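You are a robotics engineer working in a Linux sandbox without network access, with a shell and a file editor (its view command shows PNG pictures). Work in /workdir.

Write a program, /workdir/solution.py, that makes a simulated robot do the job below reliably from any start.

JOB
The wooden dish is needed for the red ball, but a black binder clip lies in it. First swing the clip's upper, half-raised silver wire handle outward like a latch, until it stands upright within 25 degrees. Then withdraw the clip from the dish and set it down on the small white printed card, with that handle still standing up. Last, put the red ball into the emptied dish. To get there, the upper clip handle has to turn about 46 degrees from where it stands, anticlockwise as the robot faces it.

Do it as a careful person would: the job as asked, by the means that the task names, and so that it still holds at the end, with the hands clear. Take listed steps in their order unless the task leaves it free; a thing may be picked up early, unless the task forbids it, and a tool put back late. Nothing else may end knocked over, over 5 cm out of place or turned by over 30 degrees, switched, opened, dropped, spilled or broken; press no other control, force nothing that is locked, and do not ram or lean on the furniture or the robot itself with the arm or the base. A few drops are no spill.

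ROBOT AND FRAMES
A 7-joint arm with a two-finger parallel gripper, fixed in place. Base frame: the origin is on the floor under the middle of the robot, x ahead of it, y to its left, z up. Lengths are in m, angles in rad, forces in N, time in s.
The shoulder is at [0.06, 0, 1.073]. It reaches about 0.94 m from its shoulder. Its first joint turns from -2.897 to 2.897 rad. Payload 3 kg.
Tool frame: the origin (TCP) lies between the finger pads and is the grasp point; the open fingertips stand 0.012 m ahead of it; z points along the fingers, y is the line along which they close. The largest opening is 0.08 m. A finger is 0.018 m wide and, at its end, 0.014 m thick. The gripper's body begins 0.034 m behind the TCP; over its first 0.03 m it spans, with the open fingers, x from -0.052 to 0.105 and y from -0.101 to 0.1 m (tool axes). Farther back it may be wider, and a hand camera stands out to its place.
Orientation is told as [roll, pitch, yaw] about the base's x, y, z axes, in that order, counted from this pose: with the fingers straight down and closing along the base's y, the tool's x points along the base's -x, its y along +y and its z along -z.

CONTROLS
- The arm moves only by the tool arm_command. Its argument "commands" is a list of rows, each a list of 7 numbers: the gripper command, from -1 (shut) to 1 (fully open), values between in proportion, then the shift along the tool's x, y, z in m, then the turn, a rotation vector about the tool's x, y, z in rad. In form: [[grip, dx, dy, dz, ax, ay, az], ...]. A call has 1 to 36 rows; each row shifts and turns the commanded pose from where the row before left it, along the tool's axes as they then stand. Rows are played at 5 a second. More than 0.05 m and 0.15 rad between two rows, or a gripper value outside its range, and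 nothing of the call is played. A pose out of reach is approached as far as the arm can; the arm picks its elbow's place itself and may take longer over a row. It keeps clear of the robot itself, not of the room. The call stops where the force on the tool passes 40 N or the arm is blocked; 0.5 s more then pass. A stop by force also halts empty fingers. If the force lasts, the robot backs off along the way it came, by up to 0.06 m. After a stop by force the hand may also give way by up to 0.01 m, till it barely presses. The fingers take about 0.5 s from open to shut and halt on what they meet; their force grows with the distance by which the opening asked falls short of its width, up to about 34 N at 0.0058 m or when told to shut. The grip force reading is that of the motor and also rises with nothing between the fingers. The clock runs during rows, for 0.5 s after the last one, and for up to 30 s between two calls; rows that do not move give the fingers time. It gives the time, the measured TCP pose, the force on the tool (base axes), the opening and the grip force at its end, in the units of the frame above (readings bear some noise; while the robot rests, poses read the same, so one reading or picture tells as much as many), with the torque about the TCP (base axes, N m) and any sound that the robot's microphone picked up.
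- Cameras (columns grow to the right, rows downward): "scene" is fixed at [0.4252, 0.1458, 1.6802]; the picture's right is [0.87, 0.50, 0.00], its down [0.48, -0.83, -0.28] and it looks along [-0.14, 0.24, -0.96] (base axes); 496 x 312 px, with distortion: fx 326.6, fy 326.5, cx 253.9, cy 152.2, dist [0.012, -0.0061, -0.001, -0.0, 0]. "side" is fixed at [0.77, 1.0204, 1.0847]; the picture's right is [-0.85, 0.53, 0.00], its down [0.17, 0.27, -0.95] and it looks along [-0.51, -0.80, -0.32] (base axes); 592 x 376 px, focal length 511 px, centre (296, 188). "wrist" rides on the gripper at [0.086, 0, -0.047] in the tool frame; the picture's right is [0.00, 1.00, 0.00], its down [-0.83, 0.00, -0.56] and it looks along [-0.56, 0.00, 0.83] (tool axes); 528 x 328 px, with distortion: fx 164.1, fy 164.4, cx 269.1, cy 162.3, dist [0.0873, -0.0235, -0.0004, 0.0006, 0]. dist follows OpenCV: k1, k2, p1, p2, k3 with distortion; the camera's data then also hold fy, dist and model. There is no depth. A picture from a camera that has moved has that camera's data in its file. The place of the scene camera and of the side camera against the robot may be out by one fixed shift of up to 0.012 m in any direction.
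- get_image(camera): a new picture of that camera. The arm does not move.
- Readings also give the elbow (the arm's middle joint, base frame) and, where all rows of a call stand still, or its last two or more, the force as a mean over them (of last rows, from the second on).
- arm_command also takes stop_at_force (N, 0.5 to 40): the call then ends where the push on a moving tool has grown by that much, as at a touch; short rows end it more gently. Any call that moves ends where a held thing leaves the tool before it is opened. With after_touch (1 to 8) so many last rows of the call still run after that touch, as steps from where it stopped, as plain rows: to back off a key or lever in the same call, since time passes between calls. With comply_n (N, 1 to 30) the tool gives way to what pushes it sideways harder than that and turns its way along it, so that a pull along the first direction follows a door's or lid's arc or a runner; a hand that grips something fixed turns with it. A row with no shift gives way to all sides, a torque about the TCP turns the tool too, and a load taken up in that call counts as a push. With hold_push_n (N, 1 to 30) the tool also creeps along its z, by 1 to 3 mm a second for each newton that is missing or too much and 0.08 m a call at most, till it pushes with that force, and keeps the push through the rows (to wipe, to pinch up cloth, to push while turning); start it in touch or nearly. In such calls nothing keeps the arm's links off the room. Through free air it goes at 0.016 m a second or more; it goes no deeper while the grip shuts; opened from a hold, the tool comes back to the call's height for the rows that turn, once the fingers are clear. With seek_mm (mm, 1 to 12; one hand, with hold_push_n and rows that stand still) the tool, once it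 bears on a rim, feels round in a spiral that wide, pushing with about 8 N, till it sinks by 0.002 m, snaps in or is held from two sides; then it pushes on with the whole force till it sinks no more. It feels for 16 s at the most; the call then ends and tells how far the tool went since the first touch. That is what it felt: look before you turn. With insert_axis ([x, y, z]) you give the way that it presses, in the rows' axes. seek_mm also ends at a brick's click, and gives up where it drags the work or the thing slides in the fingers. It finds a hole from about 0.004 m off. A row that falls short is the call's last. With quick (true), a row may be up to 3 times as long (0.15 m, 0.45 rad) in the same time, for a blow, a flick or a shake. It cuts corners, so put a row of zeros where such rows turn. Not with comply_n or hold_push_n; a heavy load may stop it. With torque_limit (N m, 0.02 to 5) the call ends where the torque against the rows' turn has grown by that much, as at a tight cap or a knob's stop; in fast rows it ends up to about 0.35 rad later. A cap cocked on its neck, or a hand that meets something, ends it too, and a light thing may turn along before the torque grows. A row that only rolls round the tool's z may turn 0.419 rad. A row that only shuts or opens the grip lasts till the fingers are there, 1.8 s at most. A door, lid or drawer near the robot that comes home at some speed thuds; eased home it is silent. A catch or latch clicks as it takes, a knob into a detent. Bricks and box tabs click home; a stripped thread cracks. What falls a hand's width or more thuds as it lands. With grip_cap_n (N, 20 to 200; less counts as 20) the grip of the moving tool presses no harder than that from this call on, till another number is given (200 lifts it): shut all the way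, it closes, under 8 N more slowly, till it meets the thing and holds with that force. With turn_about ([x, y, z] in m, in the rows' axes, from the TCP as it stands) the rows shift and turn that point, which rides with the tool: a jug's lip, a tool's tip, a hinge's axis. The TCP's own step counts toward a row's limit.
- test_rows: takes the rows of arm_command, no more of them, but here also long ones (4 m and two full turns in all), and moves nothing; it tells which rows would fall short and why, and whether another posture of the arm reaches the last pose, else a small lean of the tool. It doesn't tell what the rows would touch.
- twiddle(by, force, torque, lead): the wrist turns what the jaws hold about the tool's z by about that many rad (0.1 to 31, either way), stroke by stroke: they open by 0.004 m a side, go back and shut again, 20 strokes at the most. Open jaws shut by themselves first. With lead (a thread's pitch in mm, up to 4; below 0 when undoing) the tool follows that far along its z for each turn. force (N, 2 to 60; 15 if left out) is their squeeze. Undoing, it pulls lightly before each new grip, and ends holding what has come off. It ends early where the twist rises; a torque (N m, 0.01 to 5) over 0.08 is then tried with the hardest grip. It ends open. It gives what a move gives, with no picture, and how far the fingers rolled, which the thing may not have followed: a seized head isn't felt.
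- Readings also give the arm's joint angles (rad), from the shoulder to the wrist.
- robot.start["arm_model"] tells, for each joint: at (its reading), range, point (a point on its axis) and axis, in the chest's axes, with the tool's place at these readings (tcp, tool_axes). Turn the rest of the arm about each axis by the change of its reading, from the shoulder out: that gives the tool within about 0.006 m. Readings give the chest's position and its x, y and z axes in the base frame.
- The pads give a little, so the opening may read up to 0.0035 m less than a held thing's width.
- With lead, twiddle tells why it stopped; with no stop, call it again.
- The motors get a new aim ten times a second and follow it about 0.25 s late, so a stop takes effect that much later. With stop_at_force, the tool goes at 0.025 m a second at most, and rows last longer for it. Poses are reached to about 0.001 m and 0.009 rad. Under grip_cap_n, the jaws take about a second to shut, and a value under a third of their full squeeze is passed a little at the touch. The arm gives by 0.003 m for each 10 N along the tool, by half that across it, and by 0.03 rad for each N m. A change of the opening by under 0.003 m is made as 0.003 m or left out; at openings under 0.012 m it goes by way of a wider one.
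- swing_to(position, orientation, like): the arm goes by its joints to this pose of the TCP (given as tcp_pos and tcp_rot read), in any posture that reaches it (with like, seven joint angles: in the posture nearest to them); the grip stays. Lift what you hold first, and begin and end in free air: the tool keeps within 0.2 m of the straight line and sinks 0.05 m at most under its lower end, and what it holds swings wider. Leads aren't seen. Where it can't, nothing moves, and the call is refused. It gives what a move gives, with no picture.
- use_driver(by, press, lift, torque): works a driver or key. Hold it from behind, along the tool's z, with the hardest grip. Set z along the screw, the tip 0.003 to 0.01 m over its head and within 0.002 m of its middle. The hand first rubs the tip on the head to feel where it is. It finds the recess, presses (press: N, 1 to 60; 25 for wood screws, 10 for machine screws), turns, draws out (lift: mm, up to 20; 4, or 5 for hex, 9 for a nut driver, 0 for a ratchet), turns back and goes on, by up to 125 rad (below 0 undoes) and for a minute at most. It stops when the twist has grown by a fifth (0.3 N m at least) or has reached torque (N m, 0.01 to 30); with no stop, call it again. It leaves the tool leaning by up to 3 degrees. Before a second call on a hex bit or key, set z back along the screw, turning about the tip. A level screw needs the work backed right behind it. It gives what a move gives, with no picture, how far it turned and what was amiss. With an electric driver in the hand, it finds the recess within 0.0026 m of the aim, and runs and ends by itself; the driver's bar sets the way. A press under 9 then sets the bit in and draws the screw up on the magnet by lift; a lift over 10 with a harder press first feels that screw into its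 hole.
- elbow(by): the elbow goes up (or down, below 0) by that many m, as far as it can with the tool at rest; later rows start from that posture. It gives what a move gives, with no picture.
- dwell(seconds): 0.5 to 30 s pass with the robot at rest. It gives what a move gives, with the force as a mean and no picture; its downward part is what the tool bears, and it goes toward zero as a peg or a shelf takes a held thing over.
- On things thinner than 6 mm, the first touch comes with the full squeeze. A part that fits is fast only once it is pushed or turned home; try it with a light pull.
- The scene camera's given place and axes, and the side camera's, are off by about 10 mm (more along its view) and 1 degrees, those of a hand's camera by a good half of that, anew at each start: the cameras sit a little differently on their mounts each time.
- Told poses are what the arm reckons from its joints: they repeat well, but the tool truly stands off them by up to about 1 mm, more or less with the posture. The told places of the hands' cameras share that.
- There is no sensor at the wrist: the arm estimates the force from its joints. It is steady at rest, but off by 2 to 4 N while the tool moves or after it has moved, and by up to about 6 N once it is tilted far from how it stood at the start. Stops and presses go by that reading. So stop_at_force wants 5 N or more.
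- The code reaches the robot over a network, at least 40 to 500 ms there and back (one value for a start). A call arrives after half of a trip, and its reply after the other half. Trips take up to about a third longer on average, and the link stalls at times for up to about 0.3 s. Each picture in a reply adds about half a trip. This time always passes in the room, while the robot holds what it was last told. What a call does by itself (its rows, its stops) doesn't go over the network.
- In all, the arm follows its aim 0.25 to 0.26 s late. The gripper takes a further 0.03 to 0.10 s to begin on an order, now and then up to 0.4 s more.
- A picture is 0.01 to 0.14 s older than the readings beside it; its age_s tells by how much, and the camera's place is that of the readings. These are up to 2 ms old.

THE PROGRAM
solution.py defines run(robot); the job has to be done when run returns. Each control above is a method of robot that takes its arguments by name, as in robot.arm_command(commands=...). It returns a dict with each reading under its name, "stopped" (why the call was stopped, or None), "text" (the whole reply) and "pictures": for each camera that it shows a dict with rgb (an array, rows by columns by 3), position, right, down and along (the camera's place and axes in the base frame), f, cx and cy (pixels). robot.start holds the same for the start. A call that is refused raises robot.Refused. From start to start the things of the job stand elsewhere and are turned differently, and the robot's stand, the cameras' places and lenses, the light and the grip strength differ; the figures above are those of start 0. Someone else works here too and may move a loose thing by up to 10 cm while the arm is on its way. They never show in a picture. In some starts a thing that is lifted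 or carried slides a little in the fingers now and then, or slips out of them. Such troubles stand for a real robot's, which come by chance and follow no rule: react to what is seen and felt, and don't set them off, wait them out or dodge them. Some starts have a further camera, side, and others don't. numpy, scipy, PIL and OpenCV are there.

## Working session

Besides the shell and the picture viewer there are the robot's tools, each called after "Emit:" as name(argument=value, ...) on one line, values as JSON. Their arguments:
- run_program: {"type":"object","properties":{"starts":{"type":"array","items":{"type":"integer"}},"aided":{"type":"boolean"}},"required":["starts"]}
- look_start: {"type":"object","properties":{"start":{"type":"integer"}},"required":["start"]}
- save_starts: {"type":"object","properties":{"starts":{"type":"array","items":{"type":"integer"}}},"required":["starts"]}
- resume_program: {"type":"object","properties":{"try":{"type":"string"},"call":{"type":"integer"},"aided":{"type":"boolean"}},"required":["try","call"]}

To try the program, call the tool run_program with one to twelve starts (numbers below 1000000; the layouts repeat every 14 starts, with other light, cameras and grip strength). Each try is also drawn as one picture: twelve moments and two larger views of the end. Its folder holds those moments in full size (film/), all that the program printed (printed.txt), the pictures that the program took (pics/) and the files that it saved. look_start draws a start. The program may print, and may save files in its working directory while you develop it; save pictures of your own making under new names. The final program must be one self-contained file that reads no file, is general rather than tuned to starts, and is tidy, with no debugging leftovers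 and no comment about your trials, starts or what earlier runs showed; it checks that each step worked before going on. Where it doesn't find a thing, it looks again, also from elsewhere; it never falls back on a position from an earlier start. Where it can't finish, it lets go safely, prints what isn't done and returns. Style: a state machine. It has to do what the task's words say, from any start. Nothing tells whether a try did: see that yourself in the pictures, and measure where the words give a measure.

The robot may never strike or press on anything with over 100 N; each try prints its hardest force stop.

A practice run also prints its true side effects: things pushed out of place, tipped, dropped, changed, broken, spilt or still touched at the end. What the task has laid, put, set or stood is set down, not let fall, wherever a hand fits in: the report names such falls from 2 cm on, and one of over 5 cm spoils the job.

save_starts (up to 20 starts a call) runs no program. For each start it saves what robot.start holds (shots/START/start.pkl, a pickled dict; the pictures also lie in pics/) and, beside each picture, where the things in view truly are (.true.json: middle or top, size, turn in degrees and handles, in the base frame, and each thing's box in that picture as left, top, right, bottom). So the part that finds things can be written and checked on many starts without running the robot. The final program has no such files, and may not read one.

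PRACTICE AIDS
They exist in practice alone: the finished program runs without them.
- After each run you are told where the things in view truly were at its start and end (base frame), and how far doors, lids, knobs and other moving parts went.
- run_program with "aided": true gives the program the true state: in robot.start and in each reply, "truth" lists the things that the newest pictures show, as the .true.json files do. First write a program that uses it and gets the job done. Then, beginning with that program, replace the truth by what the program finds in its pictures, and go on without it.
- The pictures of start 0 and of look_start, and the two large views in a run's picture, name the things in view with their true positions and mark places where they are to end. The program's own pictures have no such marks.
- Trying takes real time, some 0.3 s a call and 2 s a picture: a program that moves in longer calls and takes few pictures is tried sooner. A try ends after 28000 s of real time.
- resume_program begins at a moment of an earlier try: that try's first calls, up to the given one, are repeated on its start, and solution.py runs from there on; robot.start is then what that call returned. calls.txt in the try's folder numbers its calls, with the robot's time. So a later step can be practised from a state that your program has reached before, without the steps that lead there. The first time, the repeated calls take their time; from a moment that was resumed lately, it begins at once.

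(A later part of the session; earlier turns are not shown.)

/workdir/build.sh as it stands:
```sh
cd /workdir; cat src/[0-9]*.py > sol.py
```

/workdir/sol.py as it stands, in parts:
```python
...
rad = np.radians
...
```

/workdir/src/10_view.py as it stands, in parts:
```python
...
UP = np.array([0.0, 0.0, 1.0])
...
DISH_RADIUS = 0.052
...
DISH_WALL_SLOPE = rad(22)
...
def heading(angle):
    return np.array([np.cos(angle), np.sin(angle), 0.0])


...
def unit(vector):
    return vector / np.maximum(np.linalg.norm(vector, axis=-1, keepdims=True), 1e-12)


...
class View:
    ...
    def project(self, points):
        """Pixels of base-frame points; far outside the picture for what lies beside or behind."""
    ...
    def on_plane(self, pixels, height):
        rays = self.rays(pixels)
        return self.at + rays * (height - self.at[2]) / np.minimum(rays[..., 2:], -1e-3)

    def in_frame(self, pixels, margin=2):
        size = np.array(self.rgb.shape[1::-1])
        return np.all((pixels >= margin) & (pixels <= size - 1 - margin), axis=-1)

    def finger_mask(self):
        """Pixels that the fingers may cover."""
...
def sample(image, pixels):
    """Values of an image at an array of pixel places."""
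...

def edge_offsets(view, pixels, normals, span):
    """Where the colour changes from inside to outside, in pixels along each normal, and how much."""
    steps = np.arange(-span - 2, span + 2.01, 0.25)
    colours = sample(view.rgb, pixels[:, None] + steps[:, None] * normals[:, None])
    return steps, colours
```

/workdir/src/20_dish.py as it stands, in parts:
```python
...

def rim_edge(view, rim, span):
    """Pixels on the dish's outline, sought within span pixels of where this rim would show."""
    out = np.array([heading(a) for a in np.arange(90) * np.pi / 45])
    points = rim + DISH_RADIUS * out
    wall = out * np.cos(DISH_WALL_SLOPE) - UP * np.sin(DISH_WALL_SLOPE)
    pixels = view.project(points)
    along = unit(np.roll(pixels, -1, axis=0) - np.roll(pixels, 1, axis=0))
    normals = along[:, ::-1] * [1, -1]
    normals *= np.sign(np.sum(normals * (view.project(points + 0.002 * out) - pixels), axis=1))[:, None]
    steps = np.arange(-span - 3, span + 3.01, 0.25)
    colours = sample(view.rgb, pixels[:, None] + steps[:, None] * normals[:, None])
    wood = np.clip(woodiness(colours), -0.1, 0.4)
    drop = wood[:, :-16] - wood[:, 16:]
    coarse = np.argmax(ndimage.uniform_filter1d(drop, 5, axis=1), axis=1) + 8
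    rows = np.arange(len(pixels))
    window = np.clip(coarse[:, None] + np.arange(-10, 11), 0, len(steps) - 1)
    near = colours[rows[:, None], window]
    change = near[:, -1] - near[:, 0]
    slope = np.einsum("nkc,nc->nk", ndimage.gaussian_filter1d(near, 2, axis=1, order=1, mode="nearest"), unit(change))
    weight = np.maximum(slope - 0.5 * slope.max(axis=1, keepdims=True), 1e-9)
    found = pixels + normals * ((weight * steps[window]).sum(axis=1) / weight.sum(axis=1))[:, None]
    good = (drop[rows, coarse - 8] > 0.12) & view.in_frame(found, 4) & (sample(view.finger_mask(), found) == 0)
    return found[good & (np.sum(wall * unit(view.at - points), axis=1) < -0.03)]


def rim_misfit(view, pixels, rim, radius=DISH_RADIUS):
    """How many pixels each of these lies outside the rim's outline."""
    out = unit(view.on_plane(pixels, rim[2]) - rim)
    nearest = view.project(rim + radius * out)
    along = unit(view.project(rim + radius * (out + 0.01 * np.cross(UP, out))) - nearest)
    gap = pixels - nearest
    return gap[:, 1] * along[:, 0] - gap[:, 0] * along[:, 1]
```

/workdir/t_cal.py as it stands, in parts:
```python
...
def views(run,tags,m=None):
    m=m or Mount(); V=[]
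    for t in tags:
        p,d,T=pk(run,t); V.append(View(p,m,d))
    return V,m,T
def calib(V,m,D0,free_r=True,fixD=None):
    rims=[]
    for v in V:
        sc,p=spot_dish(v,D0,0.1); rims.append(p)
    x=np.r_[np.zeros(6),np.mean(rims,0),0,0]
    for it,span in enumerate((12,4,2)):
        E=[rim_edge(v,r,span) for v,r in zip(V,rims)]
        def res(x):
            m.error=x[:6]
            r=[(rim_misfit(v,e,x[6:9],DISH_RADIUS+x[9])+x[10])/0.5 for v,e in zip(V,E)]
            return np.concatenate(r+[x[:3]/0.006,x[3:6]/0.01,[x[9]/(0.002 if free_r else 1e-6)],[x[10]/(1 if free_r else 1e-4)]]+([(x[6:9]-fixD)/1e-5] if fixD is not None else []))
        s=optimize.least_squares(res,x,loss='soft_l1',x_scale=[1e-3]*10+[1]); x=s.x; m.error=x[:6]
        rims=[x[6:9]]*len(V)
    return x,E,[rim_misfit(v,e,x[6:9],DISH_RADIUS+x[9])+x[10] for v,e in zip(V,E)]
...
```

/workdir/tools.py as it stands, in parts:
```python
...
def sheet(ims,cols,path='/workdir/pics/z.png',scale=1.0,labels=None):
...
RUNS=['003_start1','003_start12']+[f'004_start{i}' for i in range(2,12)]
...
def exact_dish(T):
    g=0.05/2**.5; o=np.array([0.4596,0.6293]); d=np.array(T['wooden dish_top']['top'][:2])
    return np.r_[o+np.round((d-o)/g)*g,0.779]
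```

View /workdir/pics/z.png

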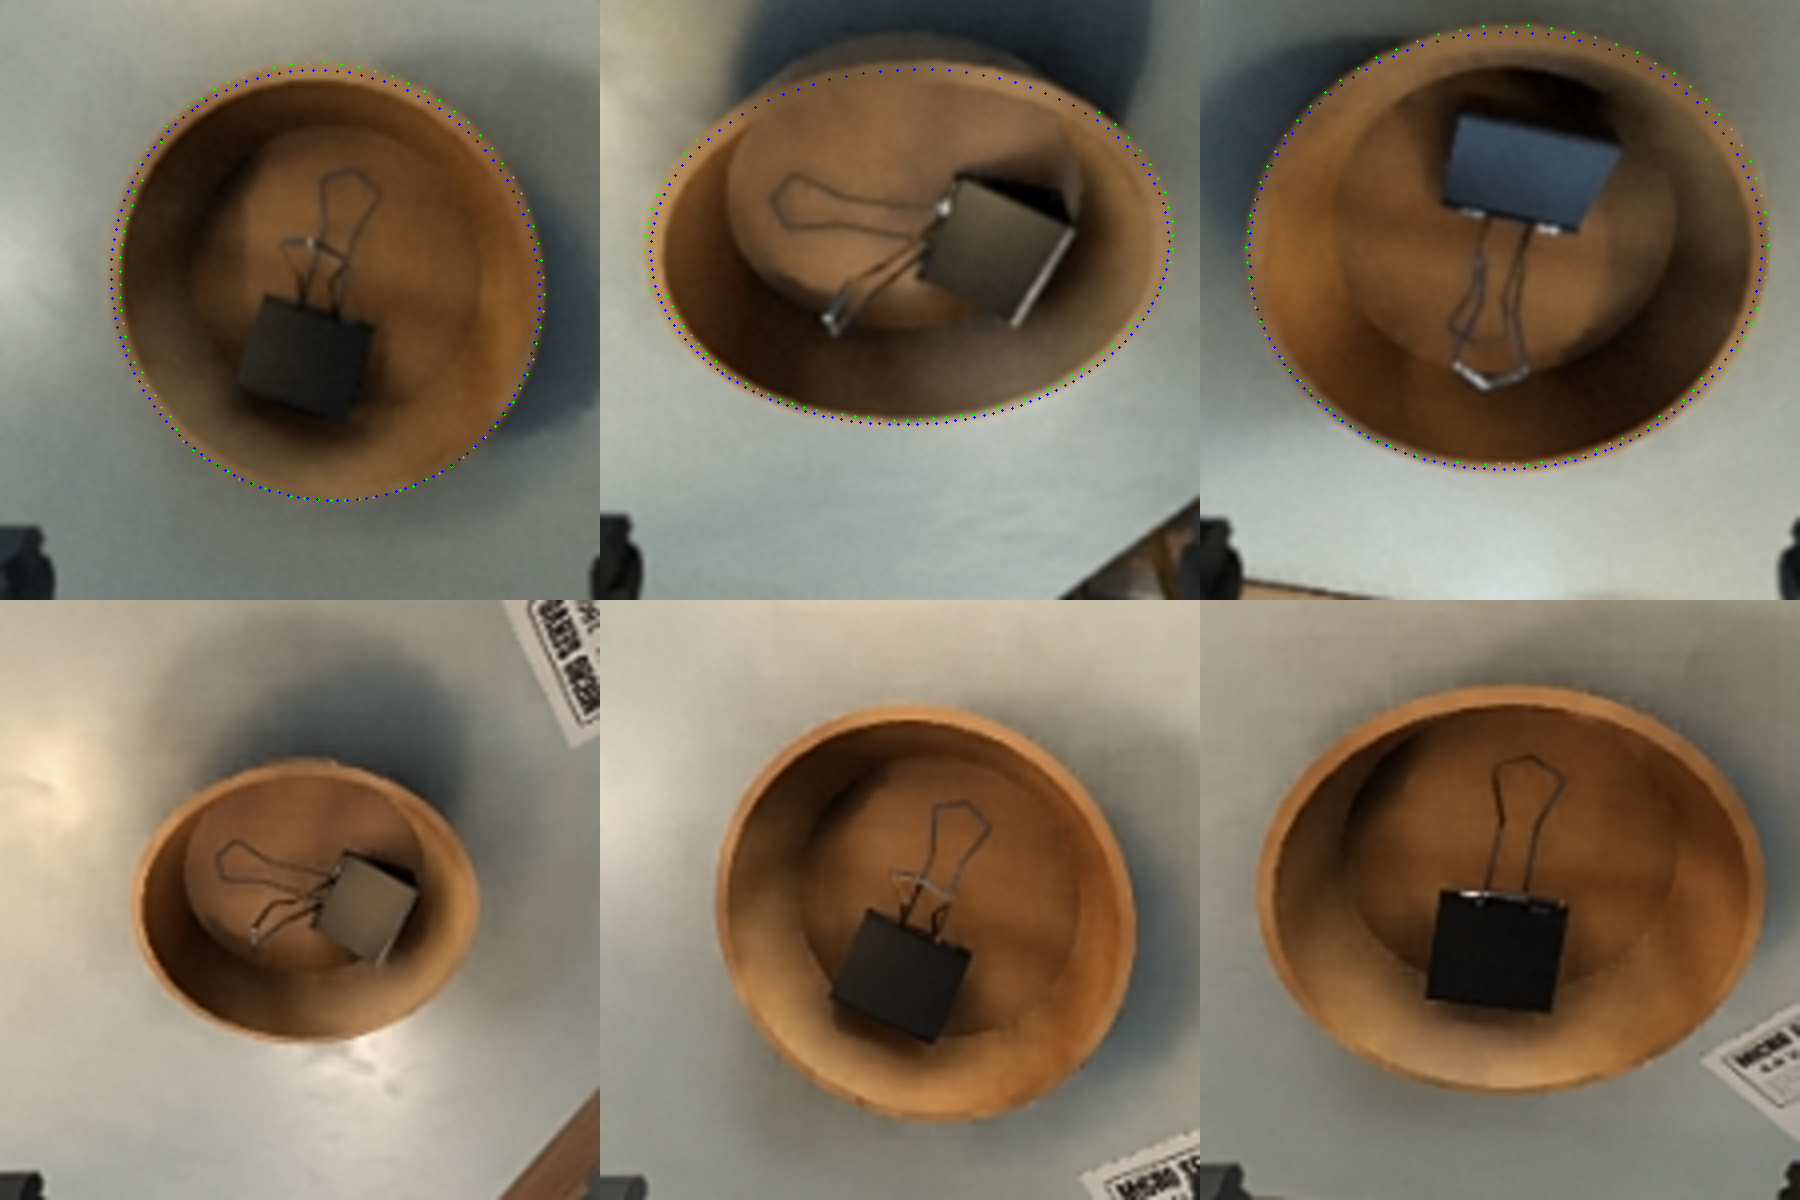

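```bash
cd /workdir; python3 - <<'EOF'
s=open('src/20_dish.py').read()
i=s.index('def rim_edge'); s=s[:i]+'''def rim_edge(view, rim, span):
    """Pixels on the dish's outline, sought within span pixels of where this rim would show."""
    out = np.array([heading(a) for a in np.arange(90) * np.pi / 45])
    points = rim + DISH_RADIUS * out
    pixels = view.project(points)
    along = unit(np.roll(pixels, -1, axis=0) - np.roll(pixels, 1, axis=0))
    normals = along[:, ::-1] * [1, -1]
    normals *= np.sign(np.sum(normals * (view.project(points + 0.002 * out) - pixels), axis=1))[:, None]
    wood = np.median(sample(view.rgb, view.project(rim + 0.8 * DISH_RADIUS * out)), axis=0)
    steps = np.arange(-span - 3, span + 3.01, 0.25)
    colours = sample(view.rgb, pixels[:, None] + steps[:, None] * normals[:, None])
    unlike_wood = colours[..., 2] - colours[..., 0] * wood[2] / max(wood[0], 1.0)
    slope = 4 * ndimage.gaussian_filter1d(unlike_wood, 2.5, axis=1, order=1, mode="nearest")
    peak = np.argmax(slope[:, 12:-12], axis=1) + 12
    rows = np.arange(len(pixels))
    window = peak[:, None] + np.arange(-6, 7)
    weight = np.maximum(slope[rows[:, None], window] - 0.6 * slope[rows, peak][:, None], 1e-9)
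    found = pixels + normals * ((weight * steps[window]).sum(axis=1) / weight.sum(axis=1))[:, None]
    wall = out * np.cos(DISH_WALL_SLOPE) - UP * np.sin(DISH_WALL_SLOPE)
    is_outline = np.sum(wall * unit(view.at - points), axis=1) < -0.03
    clear = view.in_frame(found, 4) & (sample(view.finger_mask(), found) == 0)
    return found[is_outline & clear & (slope[rows, peak] > 5)]


def rim_misfit(view, pixels, rim, radius=DISH_RADIUS):
    """How many pixels each of these lies outside the rim's outline."""
    if not len(pixels):
        return np.zeros(0)
    out = unit(view.on_plane(pixels, rim[2]) - rim)
    nearest = view.project(rim + radius * out)
    along = unit(view.project(rim + radius * (out + 0.01 * np.cross(UP, out))) - nearest)
    gap = pixels - nearest
    return gap[:, 1] * along[:, 0] - gap[:, 0] * along[:, 1]
'''
open('src/20_dish.py','w').write(s)
s=open('src/10_view.py').read(); s=s[:s.index('\n\ndef edge_offsets')]; open('src/10_view.py','w').write(s)
EOF
sh build.sh; python3 t_cal.py
```

```text
start1 t [  1.21   2.17 -20.37] w [ 0.25  0.35 -0.2 ] D [-0.02  0.01  3.14] r 6.01 b 4.11 [83, 90, 90, 69, 90, 76, 88, 90] [0.28 0.3  0.27 0.24 0.22 0.23 0.23 0.14]
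start12 t [ 0.  0. -0.] w [-0.  0.  0.] D [-43.91 -32.07 213.68] r 0.00 b 0.00 [0, 0, 0, 0, 0, 0, 0, 0] [nan nan nan nan nan nan nan nan]
start2 t [-3.36  1.97  3.35] w [-1.43 -0.74  0.85] D [-0.71  0.09 -2.56] r -1.42 b -0.79 [90, 90, 90, 73, 90, 77, 88, 90] [0.32 0.44 0.3  0.26 0.26 0.21 0.46 0.19]
start3 t [-3.86  2.2  -5.61] w [-0.39  0.3   0.67] D [-0.3   0.17 -1.01] r -0.14 b 0.86 [90, 90, 90, 71, 90, 77, 90, 90] [0.24 0.25 0.17 0.17 0.3  0.15 0.4  0.21]
start4 t [-0.35 -3.32  9.7 ] w [-0.63  0.21  0.69] D [-0.23 -0.04 -1.61] r -0.39 b 0.02 [84, 90, 90, 72, 81, 72, 77, 90] [0.27 0.3  0.19 0.15 0.29 0.29 0.22 0.16]
start5 t [-7.69 -7.89 -7.98] w [-2.09  1.08 -0.28] D [0.11 0.15 1.01] r 5.38 b 2.13 [81, 90, 73, 60, 64, 67, 67, 62] [0.3  0.32 0.54 0.52 0.3  0.32 0.78 0.36]
start6 t [ -1.65 -10.92 -19.51] w [-0.91  0.29 -0.04] D [-0.34  0.44  3.1 ] r 7.70 b 4.24 [76, 90, 90, 64, 81, 68, 84, 90] [0.3  0.42 0.5  0.28 0.25 0.27 0.82 0.71]
start7 t [ 2.61 -1.89 -3.36] w [ 0.02  0.26 -0.12] D [-0.76  0.46  0.48] r 1.89 b 2.17 [80, 90, 90, 69, 85, 77, 88, 90] [0.44 0.2  0.39 0.15 0.29 0.14 0.42 0.12]
start8 t [  3.72  -3.85 -21.14] w [-1.33  1.38  0.91] D [-0.18 -0.01  4.52] r 10.89 b 4.56 [82, 90, 90, 70, 83, 72, 65, 90] [0.33 0.35 0.3  0.37 0.41 0.27 0.3  0.35]
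start9 t [-1.52 -8.25 -1.98] w [ 0.26  1.12 -1.28] D [-0.56  0.18 -0.02] r 3.02 b 2.61 [78, 90, 89, 68, 83, 70, 70, 89] [0.27 0.3  0.4  0.2  0.46 0.27 0.55 0.18]
start10 t [ -7.08  -9.15 -29.88] w [-0.38  0.54 -0.59] D [-0.29  0.52  0.83] r 7.27 b 3.16 [77, 90, 75, 64, 67, 62, 70, 60] [0.27 0.46 0.29 0.31 0.56 0.3  0.26 0.62]
start11 t [ 2.46 -5.06 -2.13] w [-0.29  0.15 -1.12] D [ 0.63 -0.1  -0.82] r 0.97 b 0.37 [79, 90, 90, 69, 90, 75, 84, 90] [0.2  0.26 0.19 0.19 0.15 0.31 0.23 0.16]
numpy/_core/fromnumeric.py:3860: RuntimeWarning: Mean of empty slice.
  return _methods._mean(a, axis=axis, dtype=dtype,
numpy/_core/_methods.py:144: RuntimeWarning: invalid value encountered in scalar divide
  ret = ret.dtype.type(ret / rcount)
```

```bash
cd /workdir; cat > t.py <<'EOF'
from t_cal import *
import warnings; warnings.simplefilter('ignore')
W=1800; canvas=np.full((4*220,W,3),255,np.uint8)
for j,run in enumerate(RUNS):
    V,m,T=views(run,[f'dish{i}' for i in range(8)]); D=exact_dish(T)
    x,E,r=calib(V,m,D,free_r=False)
    print(run[4:],'t',1000*x[:3],'w',np.degrees(x[3:6]),'D',1000*(x[6:9]-D),[len(e) for e in E],np.array([np.median(abs(q)) for q in r]))
    if j in (0,2,6,10):
        row=(0,2,6,10).index(j)
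        for k in range(8):
            c=V[k].project(D); a=np.arctan2(*(E[k]-c).T[::-1])
            cv2.line(canvas,(k*225,row*220+110),(k*225+210,row*220+110),(0,0,0))
            for g in (-50,50): cv2.line(canvas,(k*225,row*220+110+g),(k*225+210,row*220+110+g),(200,200,200))
            for aa,q in zip(a,r[k]): cv2.circle(canvas,(int(k*225+105+aa*33),int(row*220+110-q*50)),2,(255,0,0),-1)
sheet([canvas],1,scale=0.8)
EOF
python3 t.py
```

```text
start1 t [ 0.82  0.38 -9.97] w [-0.28  0.45  0.15] D [-0.17  0.05 -0.84] [83, 90, 90, 70, 90, 77, 90, 90] [0.25 0.22 0.26 0.16 0.27 0.23 0.55 0.13]
start12 t [-0.41  0.57  1.67] w [-0.28 -0.04 -0.23] D [-0.34  0.15 -1.46] [90, 90, 90, 72, 89, 74, 85, 88] [0.32 0.22 0.27 0.27 0.42 0.29 0.72 0.37]
start2 t [-3.45  2.49  0.7 ] w [-1.26 -0.72  0.76] D [-0.69  0.08 -1.97] [90, 90, 90, 73, 90, 77, 88, 90] [0.29 0.45 0.34 0.26 0.23 0.19 0.5  0.19]
start3 t [-3.77  1.08 -7.51] w [-0.75  0.23  0.82] D [-0.31  0.17 -1.68] [87, 90, 90, 71, 90, 76, 90, 90] [0.43 0.19 0.13 0.19 0.3  0.15 0.41 0.19]
start4 t [-0.27 -3.34  8.72] w [-0.63  0.17  0.76] D [-0.25 -0.03 -1.65] [84, 90, 90, 72, 83, 74, 78, 90] [0.31 0.3  0.18 0.15 0.33 0.32 0.23 0.16]
start5 t [-5.94 -2.09  8.33] w [-0.77  0.8   0.1 ] D [-0.18 -0.26 -1.64] [87, 90, 90, 73, 90, 76, 90, 90] [0.39 0.21 0.23 0.27 0.27 0.26 0.54 0.22]
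start6 t [-1.84 -8.93 -2.57] w [-0.59  0.39 -0.64] D [-0.05 -0.06 -1.77] [77, 90, 90, 68, 88, 71, 86, 90] [0.35 0.47 0.2  0.26 0.16 0.38 0.64 0.24]
start7 t [ 3.11 -3.56 -1.25] w [-0.52  0.09  0.09] D [-0.87  0.45 -1.44] [82, 90, 90, 70, 87, 77, 90, 90] [0.35 0.2  0.41 0.16 0.35 0.2  0.47 0.17]
start8 t [ 4.95 -1.1   4.03] w [-0.56  0.86  0.74] D [-0.09 -0.14 -1.46] [85, 90, 90, 72, 90, 82, 90, 90] [0.3  0.25 0.34 0.23 0.24 0.25 0.41 0.15]
start9 t [-1.2  -9.54  2.71] w [-0.18  1.05 -1.07] D [-0.73  0.33 -2.48] [78, 90, 90, 68, 88, 72, 79, 90] [0.44 0.21 0.44 0.24 0.52 0.29 0.7  0.3 ]
start10 t [-5.47 -4.64 -9.91] w [ 0.5   0.26 -0.41] D [-0.38  0.16 -3.01] [79, 90, 90, 68, 90, 73, 90, 90] [0.38 0.3  0.19 0.2  0.37 0.3  0.29 0.36]
start11 t [ 2.09 -3.64  0.14] w [ 0.14  0.24 -0.84] D [ 0.56 -0.13 -1.24] [81, 90, 90, 70, 90, 75, 90, 90] [0.18 0.2  0.14 0.32 0.2  0.34 0.34 0.17]
```

View /workdir/pics/z.png

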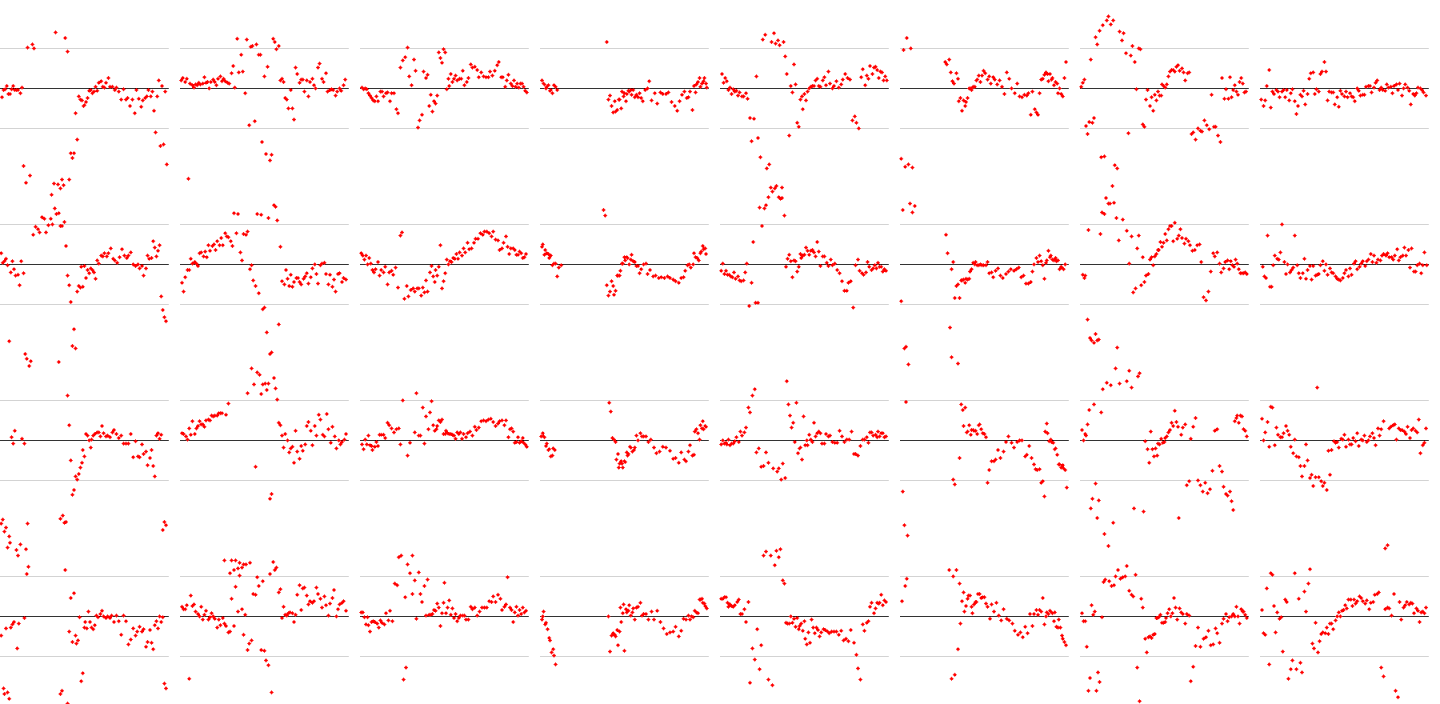

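```bash
cd /workdir; cat > t.py <<'EOF'
from t_cal import *
import sol, warnings; warnings.simplefilter('ignore')
def ev(ks,**kw):
    out=[];ts=[];rs=[]
    for run in RUNS:
        V,m,T=views(run,[f'dish{i}' for i in ks]); D=exact_dish(T)
        x,E,r=calib(V,m,D,**kw); out.append(np.r_[1000*(x[6:9]-D),1000*x[9],x[10]]); ts.append(1000*x[:3]); rs.append(np.median(abs(np.concatenate(r))))
    out=np.array(out); print(ks,'mean',out.mean(0),'sd',out.std(0),'max',abs(out-out.mean(0)).max(0)[:3],'res %.2f'%np.mean(rs)); return np.array(ts)
for sl in (15,8,0,-8):
    sol.DISH_WALL_SLOPE=rad(sl); print(sl,end=' '); ev(range(8),free_r=False)
sol.DISH_WALL_SLOPE=rad(0); ev(range(8),free_r=True)
for ks in ([0,1,3,7],[1,3,7],[1,3,5,7],[0,1,2,3,5,7],[1,2,3,6,7],[2,3,7],[0,3,5,7]): ev(ks,free_r=False)
EOF
python3 t.py
```

```text
15 Traceback (most recent call last):
  File "/workdir/t.py", line 10, in <module>
    sol.DISH_WALL_SLOPE=rad(sl); print(sl,end=' '); ev(range(8),free_r=False)
                                                    ~~^^^^^^^^^^^^^^^^^^^^^^^
  File "/workdir/t.py", line 7, in ev
    x,E,r=calib(V,m,D,**kw); out.append(np.r_[1000*(x[6:9]-D),1000*x[9],x[10]]); ts.append(1000*x[:3]); rs.append(np.median(abs(np.concatenate(r))))
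          ~~~~~^^^^^^^^^^^^
  File "/workdir/t_cal.py", line 15, in calib
    E=[rim_edge(v,r,span) for v,r in zip(V,rims)]
       ~~~~~~~~^^^^^^^^^^
  File "/workdir/sol.py", line 216, in rim_edge
    clear = view.in_frame(found, 4) & (sample(view.finger_mask(), found) == 0)
                                              ~~~~~~~~~~~~~~~~^^
  File "/workdir/sol.py", line 137, in finger_mask
    cv2.fillConvexPoly(mask, cv2.convexHull(pixels[pixels[:, 0] > -1e3].astype(np.int32)), 1)
    ~~~~~~~~~~~~~~~~~~^^^^^^^^^^^^^^^^^^^^^^^^^^^^^^^^^^^^^^^^^^^^^^^^^^^^^^^^^^^^^^^^^^^^^^^
cv2.error: OpenCV(4.12.0) /io/opencv/modules/imgproc/src/drawing.cpp:2404: error: (-215:Assertion failed) points.checkVector(2, CV_32S) >= 0 in function 'fillConvexPoly'
```

```bash
cd /workdir; python3 - <<'EOF'
s=open('t_cal.py').read()
s=s.replace("s=optimize.least_squares(res,x,loss='soft_l1',x_scale=[1e-3]*10+[1]); x=s.x; m.error=x[:6]",
"sc=np.array([3e-3]*10+[1]); s=optimize.least_squares(lambda d:res(x+d*sc),0*x,loss='soft_l1',xtol=1e-4,ftol=1e-5); x=x+s.x*sc; m.error=x[:6]")
open('t_cal.py','w').write(s)
EOF
python3 t.py
```

```text
15 range(0, 8) mean [-0.26  0.04 -1.62 -0.    0.  ] sd [0.36 0.2  0.53 0.   0.  ] max [0.85 0.42 1.27] res 0.24
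8 range(0, 8) mean [-0.21  0.02 -1.53 -0.    0.  ] sd [0.35 0.2  0.58 0.   0.  ] max [0.84 0.41 1.38] res 0.21
0 range(0, 8) mean [-0.22  0.05 -1.59 -0.    0.  ] sd [0.35 0.21 0.62 0.   0.  ] max [0.86 0.41 1.42] res 0.20
-8 range(0, 8) mean [-0.25  0.1  -1.76 -0.    0.  ] sd [0.36 0.22 0.64 0.   0.  ] max [0.86 0.44 1.49] res 0.19
range(0, 8) mean [-0.19  0.06 -0.23  2.15  1.58] sd [0.36 0.2  0.88 1.55 0.97] max [0.85 0.4  1.91] res 0.20
[0, 1, 3, 7] mean [-0.17  0.06 -1.86 -0.    0.  ] sd [0.33 0.24 0.78 0.   0.  ] max [0.81 0.41 2.1 ] res 0.16
[1, 3, 7] mean [-0.15  0.07 -1.83  0.   -0.  ] sd [0.33 0.23 0.77 0.   0.  ] max [0.73 0.38 2.13] res 0.15
[1, 3, 5, 7] mean [-0.2   0.13 -1.86  0.    0.  ] sd [0.32 0.2  0.61 0.   0.  ] max [0.66 0.37 1.5 ] res 0.17
[0, 1, 2, 3, 5, 7] mean [-0.24  0.03 -1.55 -0.    0.  ] sd [0.36 0.22 0.63 0.   0.  ] max [0.85 0.42 1.42] res 0.19
[1, 2, 3, 6, 7] mean [-0.18  0.06 -1.56  0.   -0.  ] sd [0.37 0.22 0.72 0.   0.  ] max [0.86 0.43 1.89] res 0.19
[2, 3, 7] mean [-0.34  0.02 -2.01 -0.    0.  ] sd [0.45 0.28 0.88 0.   0.  ] max [1.1  0.52 1.78] res 0.14
[0, 3, 5, 7] mean [-0.24  0.16 -1.76 -0.    0.  ] sd [0.31 0.26 0.63 0.   0.  ] max [0.71 0.65 1.2 ] res 0.16
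```

```bash
cd /workdir && ls && cat build.sh && cat src/10_view.py && cat src/20_dish.py
```

```text
build.sh
exp.py
exp2.py
lib_head.py
pics
runs
shots
slides.py
sol.py
solution.py
src
start0
t.py
t_cal.py
t_dish.py
tools.py
cd /workdir; cat src/[0-9]*.py > sol.py
import cv2
import numpy as np
from scipy import ndimage, optimize
from scipy.spatial.transform import Rotation

rad = np.radians
UP = np.array([0.0, 0.0, 1.0])
FINGERS_DOWN = np.diag([-1.0, 1.0, -1.0])

# The hand, in tool axes (m).
CAMERA_AT = np.array([0.086, 0.0, -0.0477])
CAMERA_ALONG = np.array([-0.5624, 0.0, 0.8269])
FULL_OPENING = 0.08

# Sizes of the things (m).
DISH_RADIUS = 0.052
DISH_HEIGHT = 0.029
DISH_FLOOR = 0.004
DISH_WALL_SLOPE = rad(22)
BALL_RADIUS = 0.0167
CARD_HALF = np.array([0.036, 0.025])


# ---------------------------------------------------------------- geometry

def turn(vector):
    return Rotation.from_rotvec(vector).as_matrix()


def heading(angle):
    return np.array([np.cos(angle), np.sin(angle), 0.0])


def azimuth(vector):
    return float(np.arctan2(vector[1], vector[0]))


def unit(vector):
    return vector / np.maximum(np.linalg.norm(vector, axis=-1, keepdims=True), 1e-12)


def level(vector):
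    return np.asarray(vector) * [1.0, 1.0, 0.0]


def apart(a, b):
    """Horizontal distance."""
    return float(np.linalg.norm(level(np.asarray(a) - b)))


def wrap(angle, middle=0.0):
    return (angle - middle + np.pi) % (2 * np.pi) - np.pi + middle


def tool_axes(reading):
    return Rotation.from_euler("xyz", reading["tcp_rot"]).as_matrix() @ FINGERS_DOWN


# ---------------------------------------------------------------- pictures

class Mount:
    """How a camera truly sits, against the place that its pictures tell."""

    def __init__(self):
        self.error = np.zeros(6)   # shift and turn, in the camera's axes
        self.offsets = []          # told camera place minus the place that the TCP reading gives

    @property
    def offset(self):
        return level(np.mean(self.offsets, axis=0)) if self.offsets else np.zeros(3)


class View:
    """A picture with its camera model."""

    def __init__(self, picture, mount=None, reading=None):
        self.rgb = np.asarray(picture["rgb"], np.float32)[:, :, :3]
        self.told_at = np.array(picture["position"], float)
        self.told_axes = np.array([picture[k] for k in ("right", "down", "along")], float).T
        self.focal = np.array([picture["f"], picture.get("fy", picture["f"])])
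        self.middle = np.array([picture["cx"], picture["cy"]])
        self.dist = np.array(picture.get("dist", np.zeros(5)), float)
        self.mount = mount or Mount()
        self.hand = None
        if reading is not None:
            self.hand = np.array(reading["tcp_pos"]), tool_axes(reading), reading["finger_gap"]
            self.mount.offsets.append(self.told_at - self.hand[0] - self.hand[1] @ CAMERA_AT)
        self._pose_key = None

    def pose(self):
        key = self.mount.error.tobytes(), len(self.mount.offsets)
        if key != self._pose_key:
            at = self.told_at - self.mount.offset + self.told_axes @ self.mount.error[:3]
            self._pose_key, self._pose = key, (at, self.told_axes @ turn(self.mount.error[3:]))
        return self._pose

    @property
    def at(self):
        return self.pose()[0]

    def project(self, points):
        """Pixels of base-frame points; far outside the picture for what lies beside or behind."""
        at, axes = self.pose()
        local = (np.asarray(points) - at) @ axes
        depth = np.maximum(local[..., 2], 1e-6)
        x, y = local[..., 0] / depth, local[..., 1] / depth
        r2 = np.minimum(x * x + y * y, 3.2)
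        k1, k2, p1, p2, k3 = self.dist
        gain = 1 + r2 * (k1 + r2 * (k2 + r2 * k3))
        bent = np.stack([x * gain + 2 * p1 * x * y + p2 * (r2 + 2 * x * x),
                         y * gain + p1 * (r2 + 2 * y * y) + 2 * p2 * x * y], axis=-1)
        return np.where(r2[..., None] < 3.2, bent * self.focal + self.middle, -1e4)

    def rays(self, pixels):
        flat = ((np.asarray(pixels, float) - self.middle) / self.focal).reshape(-1, 1, 2)
        flat = cv2.undistortPoints(flat, np.eye(3), self.dist).reshape(np.shape(pixels))
        return unit(np.concatenate([flat, np.ones_like(flat[..., :1])], axis=-1) @ self.pose()[1].T)

    def on_plane(self, pixels, height):
        rays = self.rays(pixels)
        return self.at + rays * (height - self.at[2]) / np.minimum(rays[..., 2:], -1e-3)

    def in_frame(self, pixels, margin=2):
        size = np.array(self.rgb.shape[1::-1])
        return np.all((pixels >= margin) & (pixels <= size - 1 - margin), axis=-1)

    def finger_mask(self):
        """Pixels that the fingers may cover."""
        mask = np.zeros(self.rgb.shape[:2], np.uint8)
        if self.hand is not None:
            tcp, axes, gap = self.hand
            for side in (-1, 1):
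                for inner, outer, half, ends in ((0.0, 0.016, 0.011, (0.014, -0.010)),
                                                 (0.004, 0.028, 0.012, (-0.006, -0.04))):
                    box = [[x, side * (gap / 2 + y), z] for x in (-half, half) for y in (inner, outer) for z in ends]
                    pixels = self.project(tcp + np.array(box) @ axes.T)
                    cv2.fillConvexPoly(mask, cv2.convexHull(pixels[pixels[:, 0] > -1e3].astype(np.int32)), 1)
        return mask


def sample(image, pixels):
    """Values of an image at an array of pixel places."""
    pixels = np.asarray(pixels, np.float32)
    flat = pixels.reshape(-1, 2)
    count = len(flat)
    flat = np.concatenate([flat, np.zeros((-count % 1024, 2), np.float32)]).reshape(-1, 1024, 2)
    values = cv2.remap(image, flat, None, cv2.INTER_LINEAR, borderMode=cv2.BORDER_REPLICATE)
    return values.reshape((-1,) + image.shape[2:])[:count].reshape(pixels.shape[:-1] + image.shape[2:])


class Plan:
    """A view laid flat on a level plane: a square grid round a middle point."""

    def __init__(self, view, middle, reach, cell):
        steps = np.arange(-round(reach / cell), round(reach / cell) + 1) * cell
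        x, y = np.meshgrid(steps, steps)
        self.cell = cell
        self.points = np.stack([x, y, 0 * x], axis=-1) + middle
        pixels = view.project(self.points)
        self.rgb = sample(view.rgb, pixels)
        self.seen = view.in_frame(pixels) & (sample(view.finger_mask(), pixels) == 0)

    def shifted(self, image, dx, dy):
        """At each cell, the image's value (dx, dy) m from it."""
        shift = np.float32([[1, 0, -dx / self.cell], [0, 1, -dy / self.cell]])
        return cv2.warpAffine(image, shift, image.shape[1::-1], borderMode=cv2.BORDER_REPLICATE)


def blur(image, sigma):
    return cv2.GaussianBlur(image, (0, 0), sigma)


def woodiness(rgb):
    return (rgb[..., 0] - rgb[..., 2]) / (rgb[..., 0] + rgb[..., 2] + 12)


# ---------------------------------------------------------------- the dish

def spot_dish(view, middle, reach):
    """The best wooden disc of the dish's size with its rim at the height of middle: (score, place)."""
    plan = Plan(view, middle, reach, 0.004)
    wood = blur(np.clip(woodiness(plan.rgb), -0.1, 0.45), 0.6)
    seen = plan.seen.astype(np.float32)
    score = np.zeros_like(wood)
    angles = np.arange(20) * np.pi / 10
    for angle in angles:
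        def ring(image, radius):
            return plan.shifted(image, *(radius * heading(angle)[:2]))
        inside = np.minimum(ring(wood, DISH_RADIUS - 0.005), ring(wood, DISH_RADIUS - 0.013) + 0.1)
        outside = np.maximum(ring(wood, DISH_RADIUS + 0.006), ring(wood, DISH_RADIUS + 0.022) - 0.1)
        score += np.clip((inside - outside) / 0.35, -0.3, 1) * ring(seen, DISH_RADIUS + 0.006) / len(angles)
    best = np.unravel_index(np.argmax(score), score.shape)
    return float(score[best]), plan.points[best]


def rim_edge(view, rim, span):
    """Pixels on the dish's outline, sought within span pixels of where this rim would show."""
    out = np.array([heading(a) for a in np.arange(90) * np.pi / 45])
    points = rim + DISH_RADIUS * out
    pixels = view.project(points)
    along = unit(np.roll(pixels, -1, axis=0) - np.roll(pixels, 1, axis=0))
    normals = along[:, ::-1] * [1, -1]
    normals *= np.sign(np.sum(normals * (view.project(points + 0.002 * out) - pixels), axis=1))[:, None]
    wood = np.median(sample(view.rgb, view.project(rim + 0.8 * DISH_RADIUS * out)), axis=0)
    steps = np.arange(-span - 3, span + 3.01, 0.25)
    colours = sample(view.rgb, pixels[:, None] + steps[:, None] * normals[:, None])
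    unlike_wood = colours[..., 2] - colours[..., 0] * wood[2] / max(wood[0], 1.0)
    slope = 4 * ndimage.gaussian_filter1d(unlike_wood, 2.5, axis=1, order=1, mode="nearest")
    peak = np.argmax(slope[:, 12:-12], axis=1) + 12
    rows = np.arange(len(pixels))
    window = peak[:, None] + np.arange(-6, 7)
    weight = np.maximum(slope[rows[:, None], window] - 0.6 * slope[rows, peak][:, None], 1e-9)
    found = pixels + normals * ((weight * steps[window]).sum(axis=1) / weight.sum(axis=1))[:, None]
    wall = out * np.cos(DISH_WALL_SLOPE) - UP * np.sin(DISH_WALL_SLOPE)
    is_outline = np.sum(wall * unit(view.at - points), axis=1) < -0.03
    clear = view.in_frame(found, 4) & (sample(view.finger_mask(), found) == 0)
    return found[is_outline & clear & (slope[rows, peak] > 5)]


def rim_misfit(view, pixels, rim, radius=DISH_RADIUS):
    """How many pixels each of these lies outside the rim's outline."""
    if not len(pixels):
        return np.zeros(0)
    out = unit(view.on_plane(pixels, rim[2]) - rim)
    nearest = view.project(rim + radius * out)
    along = unit(view.project(rim + radius * (out + 0.01 * np.cross(UP, out))) - nearest)
    gap = pixels - nearest
    return gap[:, 1] * along[:, 0] - gap[:, 0] * along[:, 1]
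```

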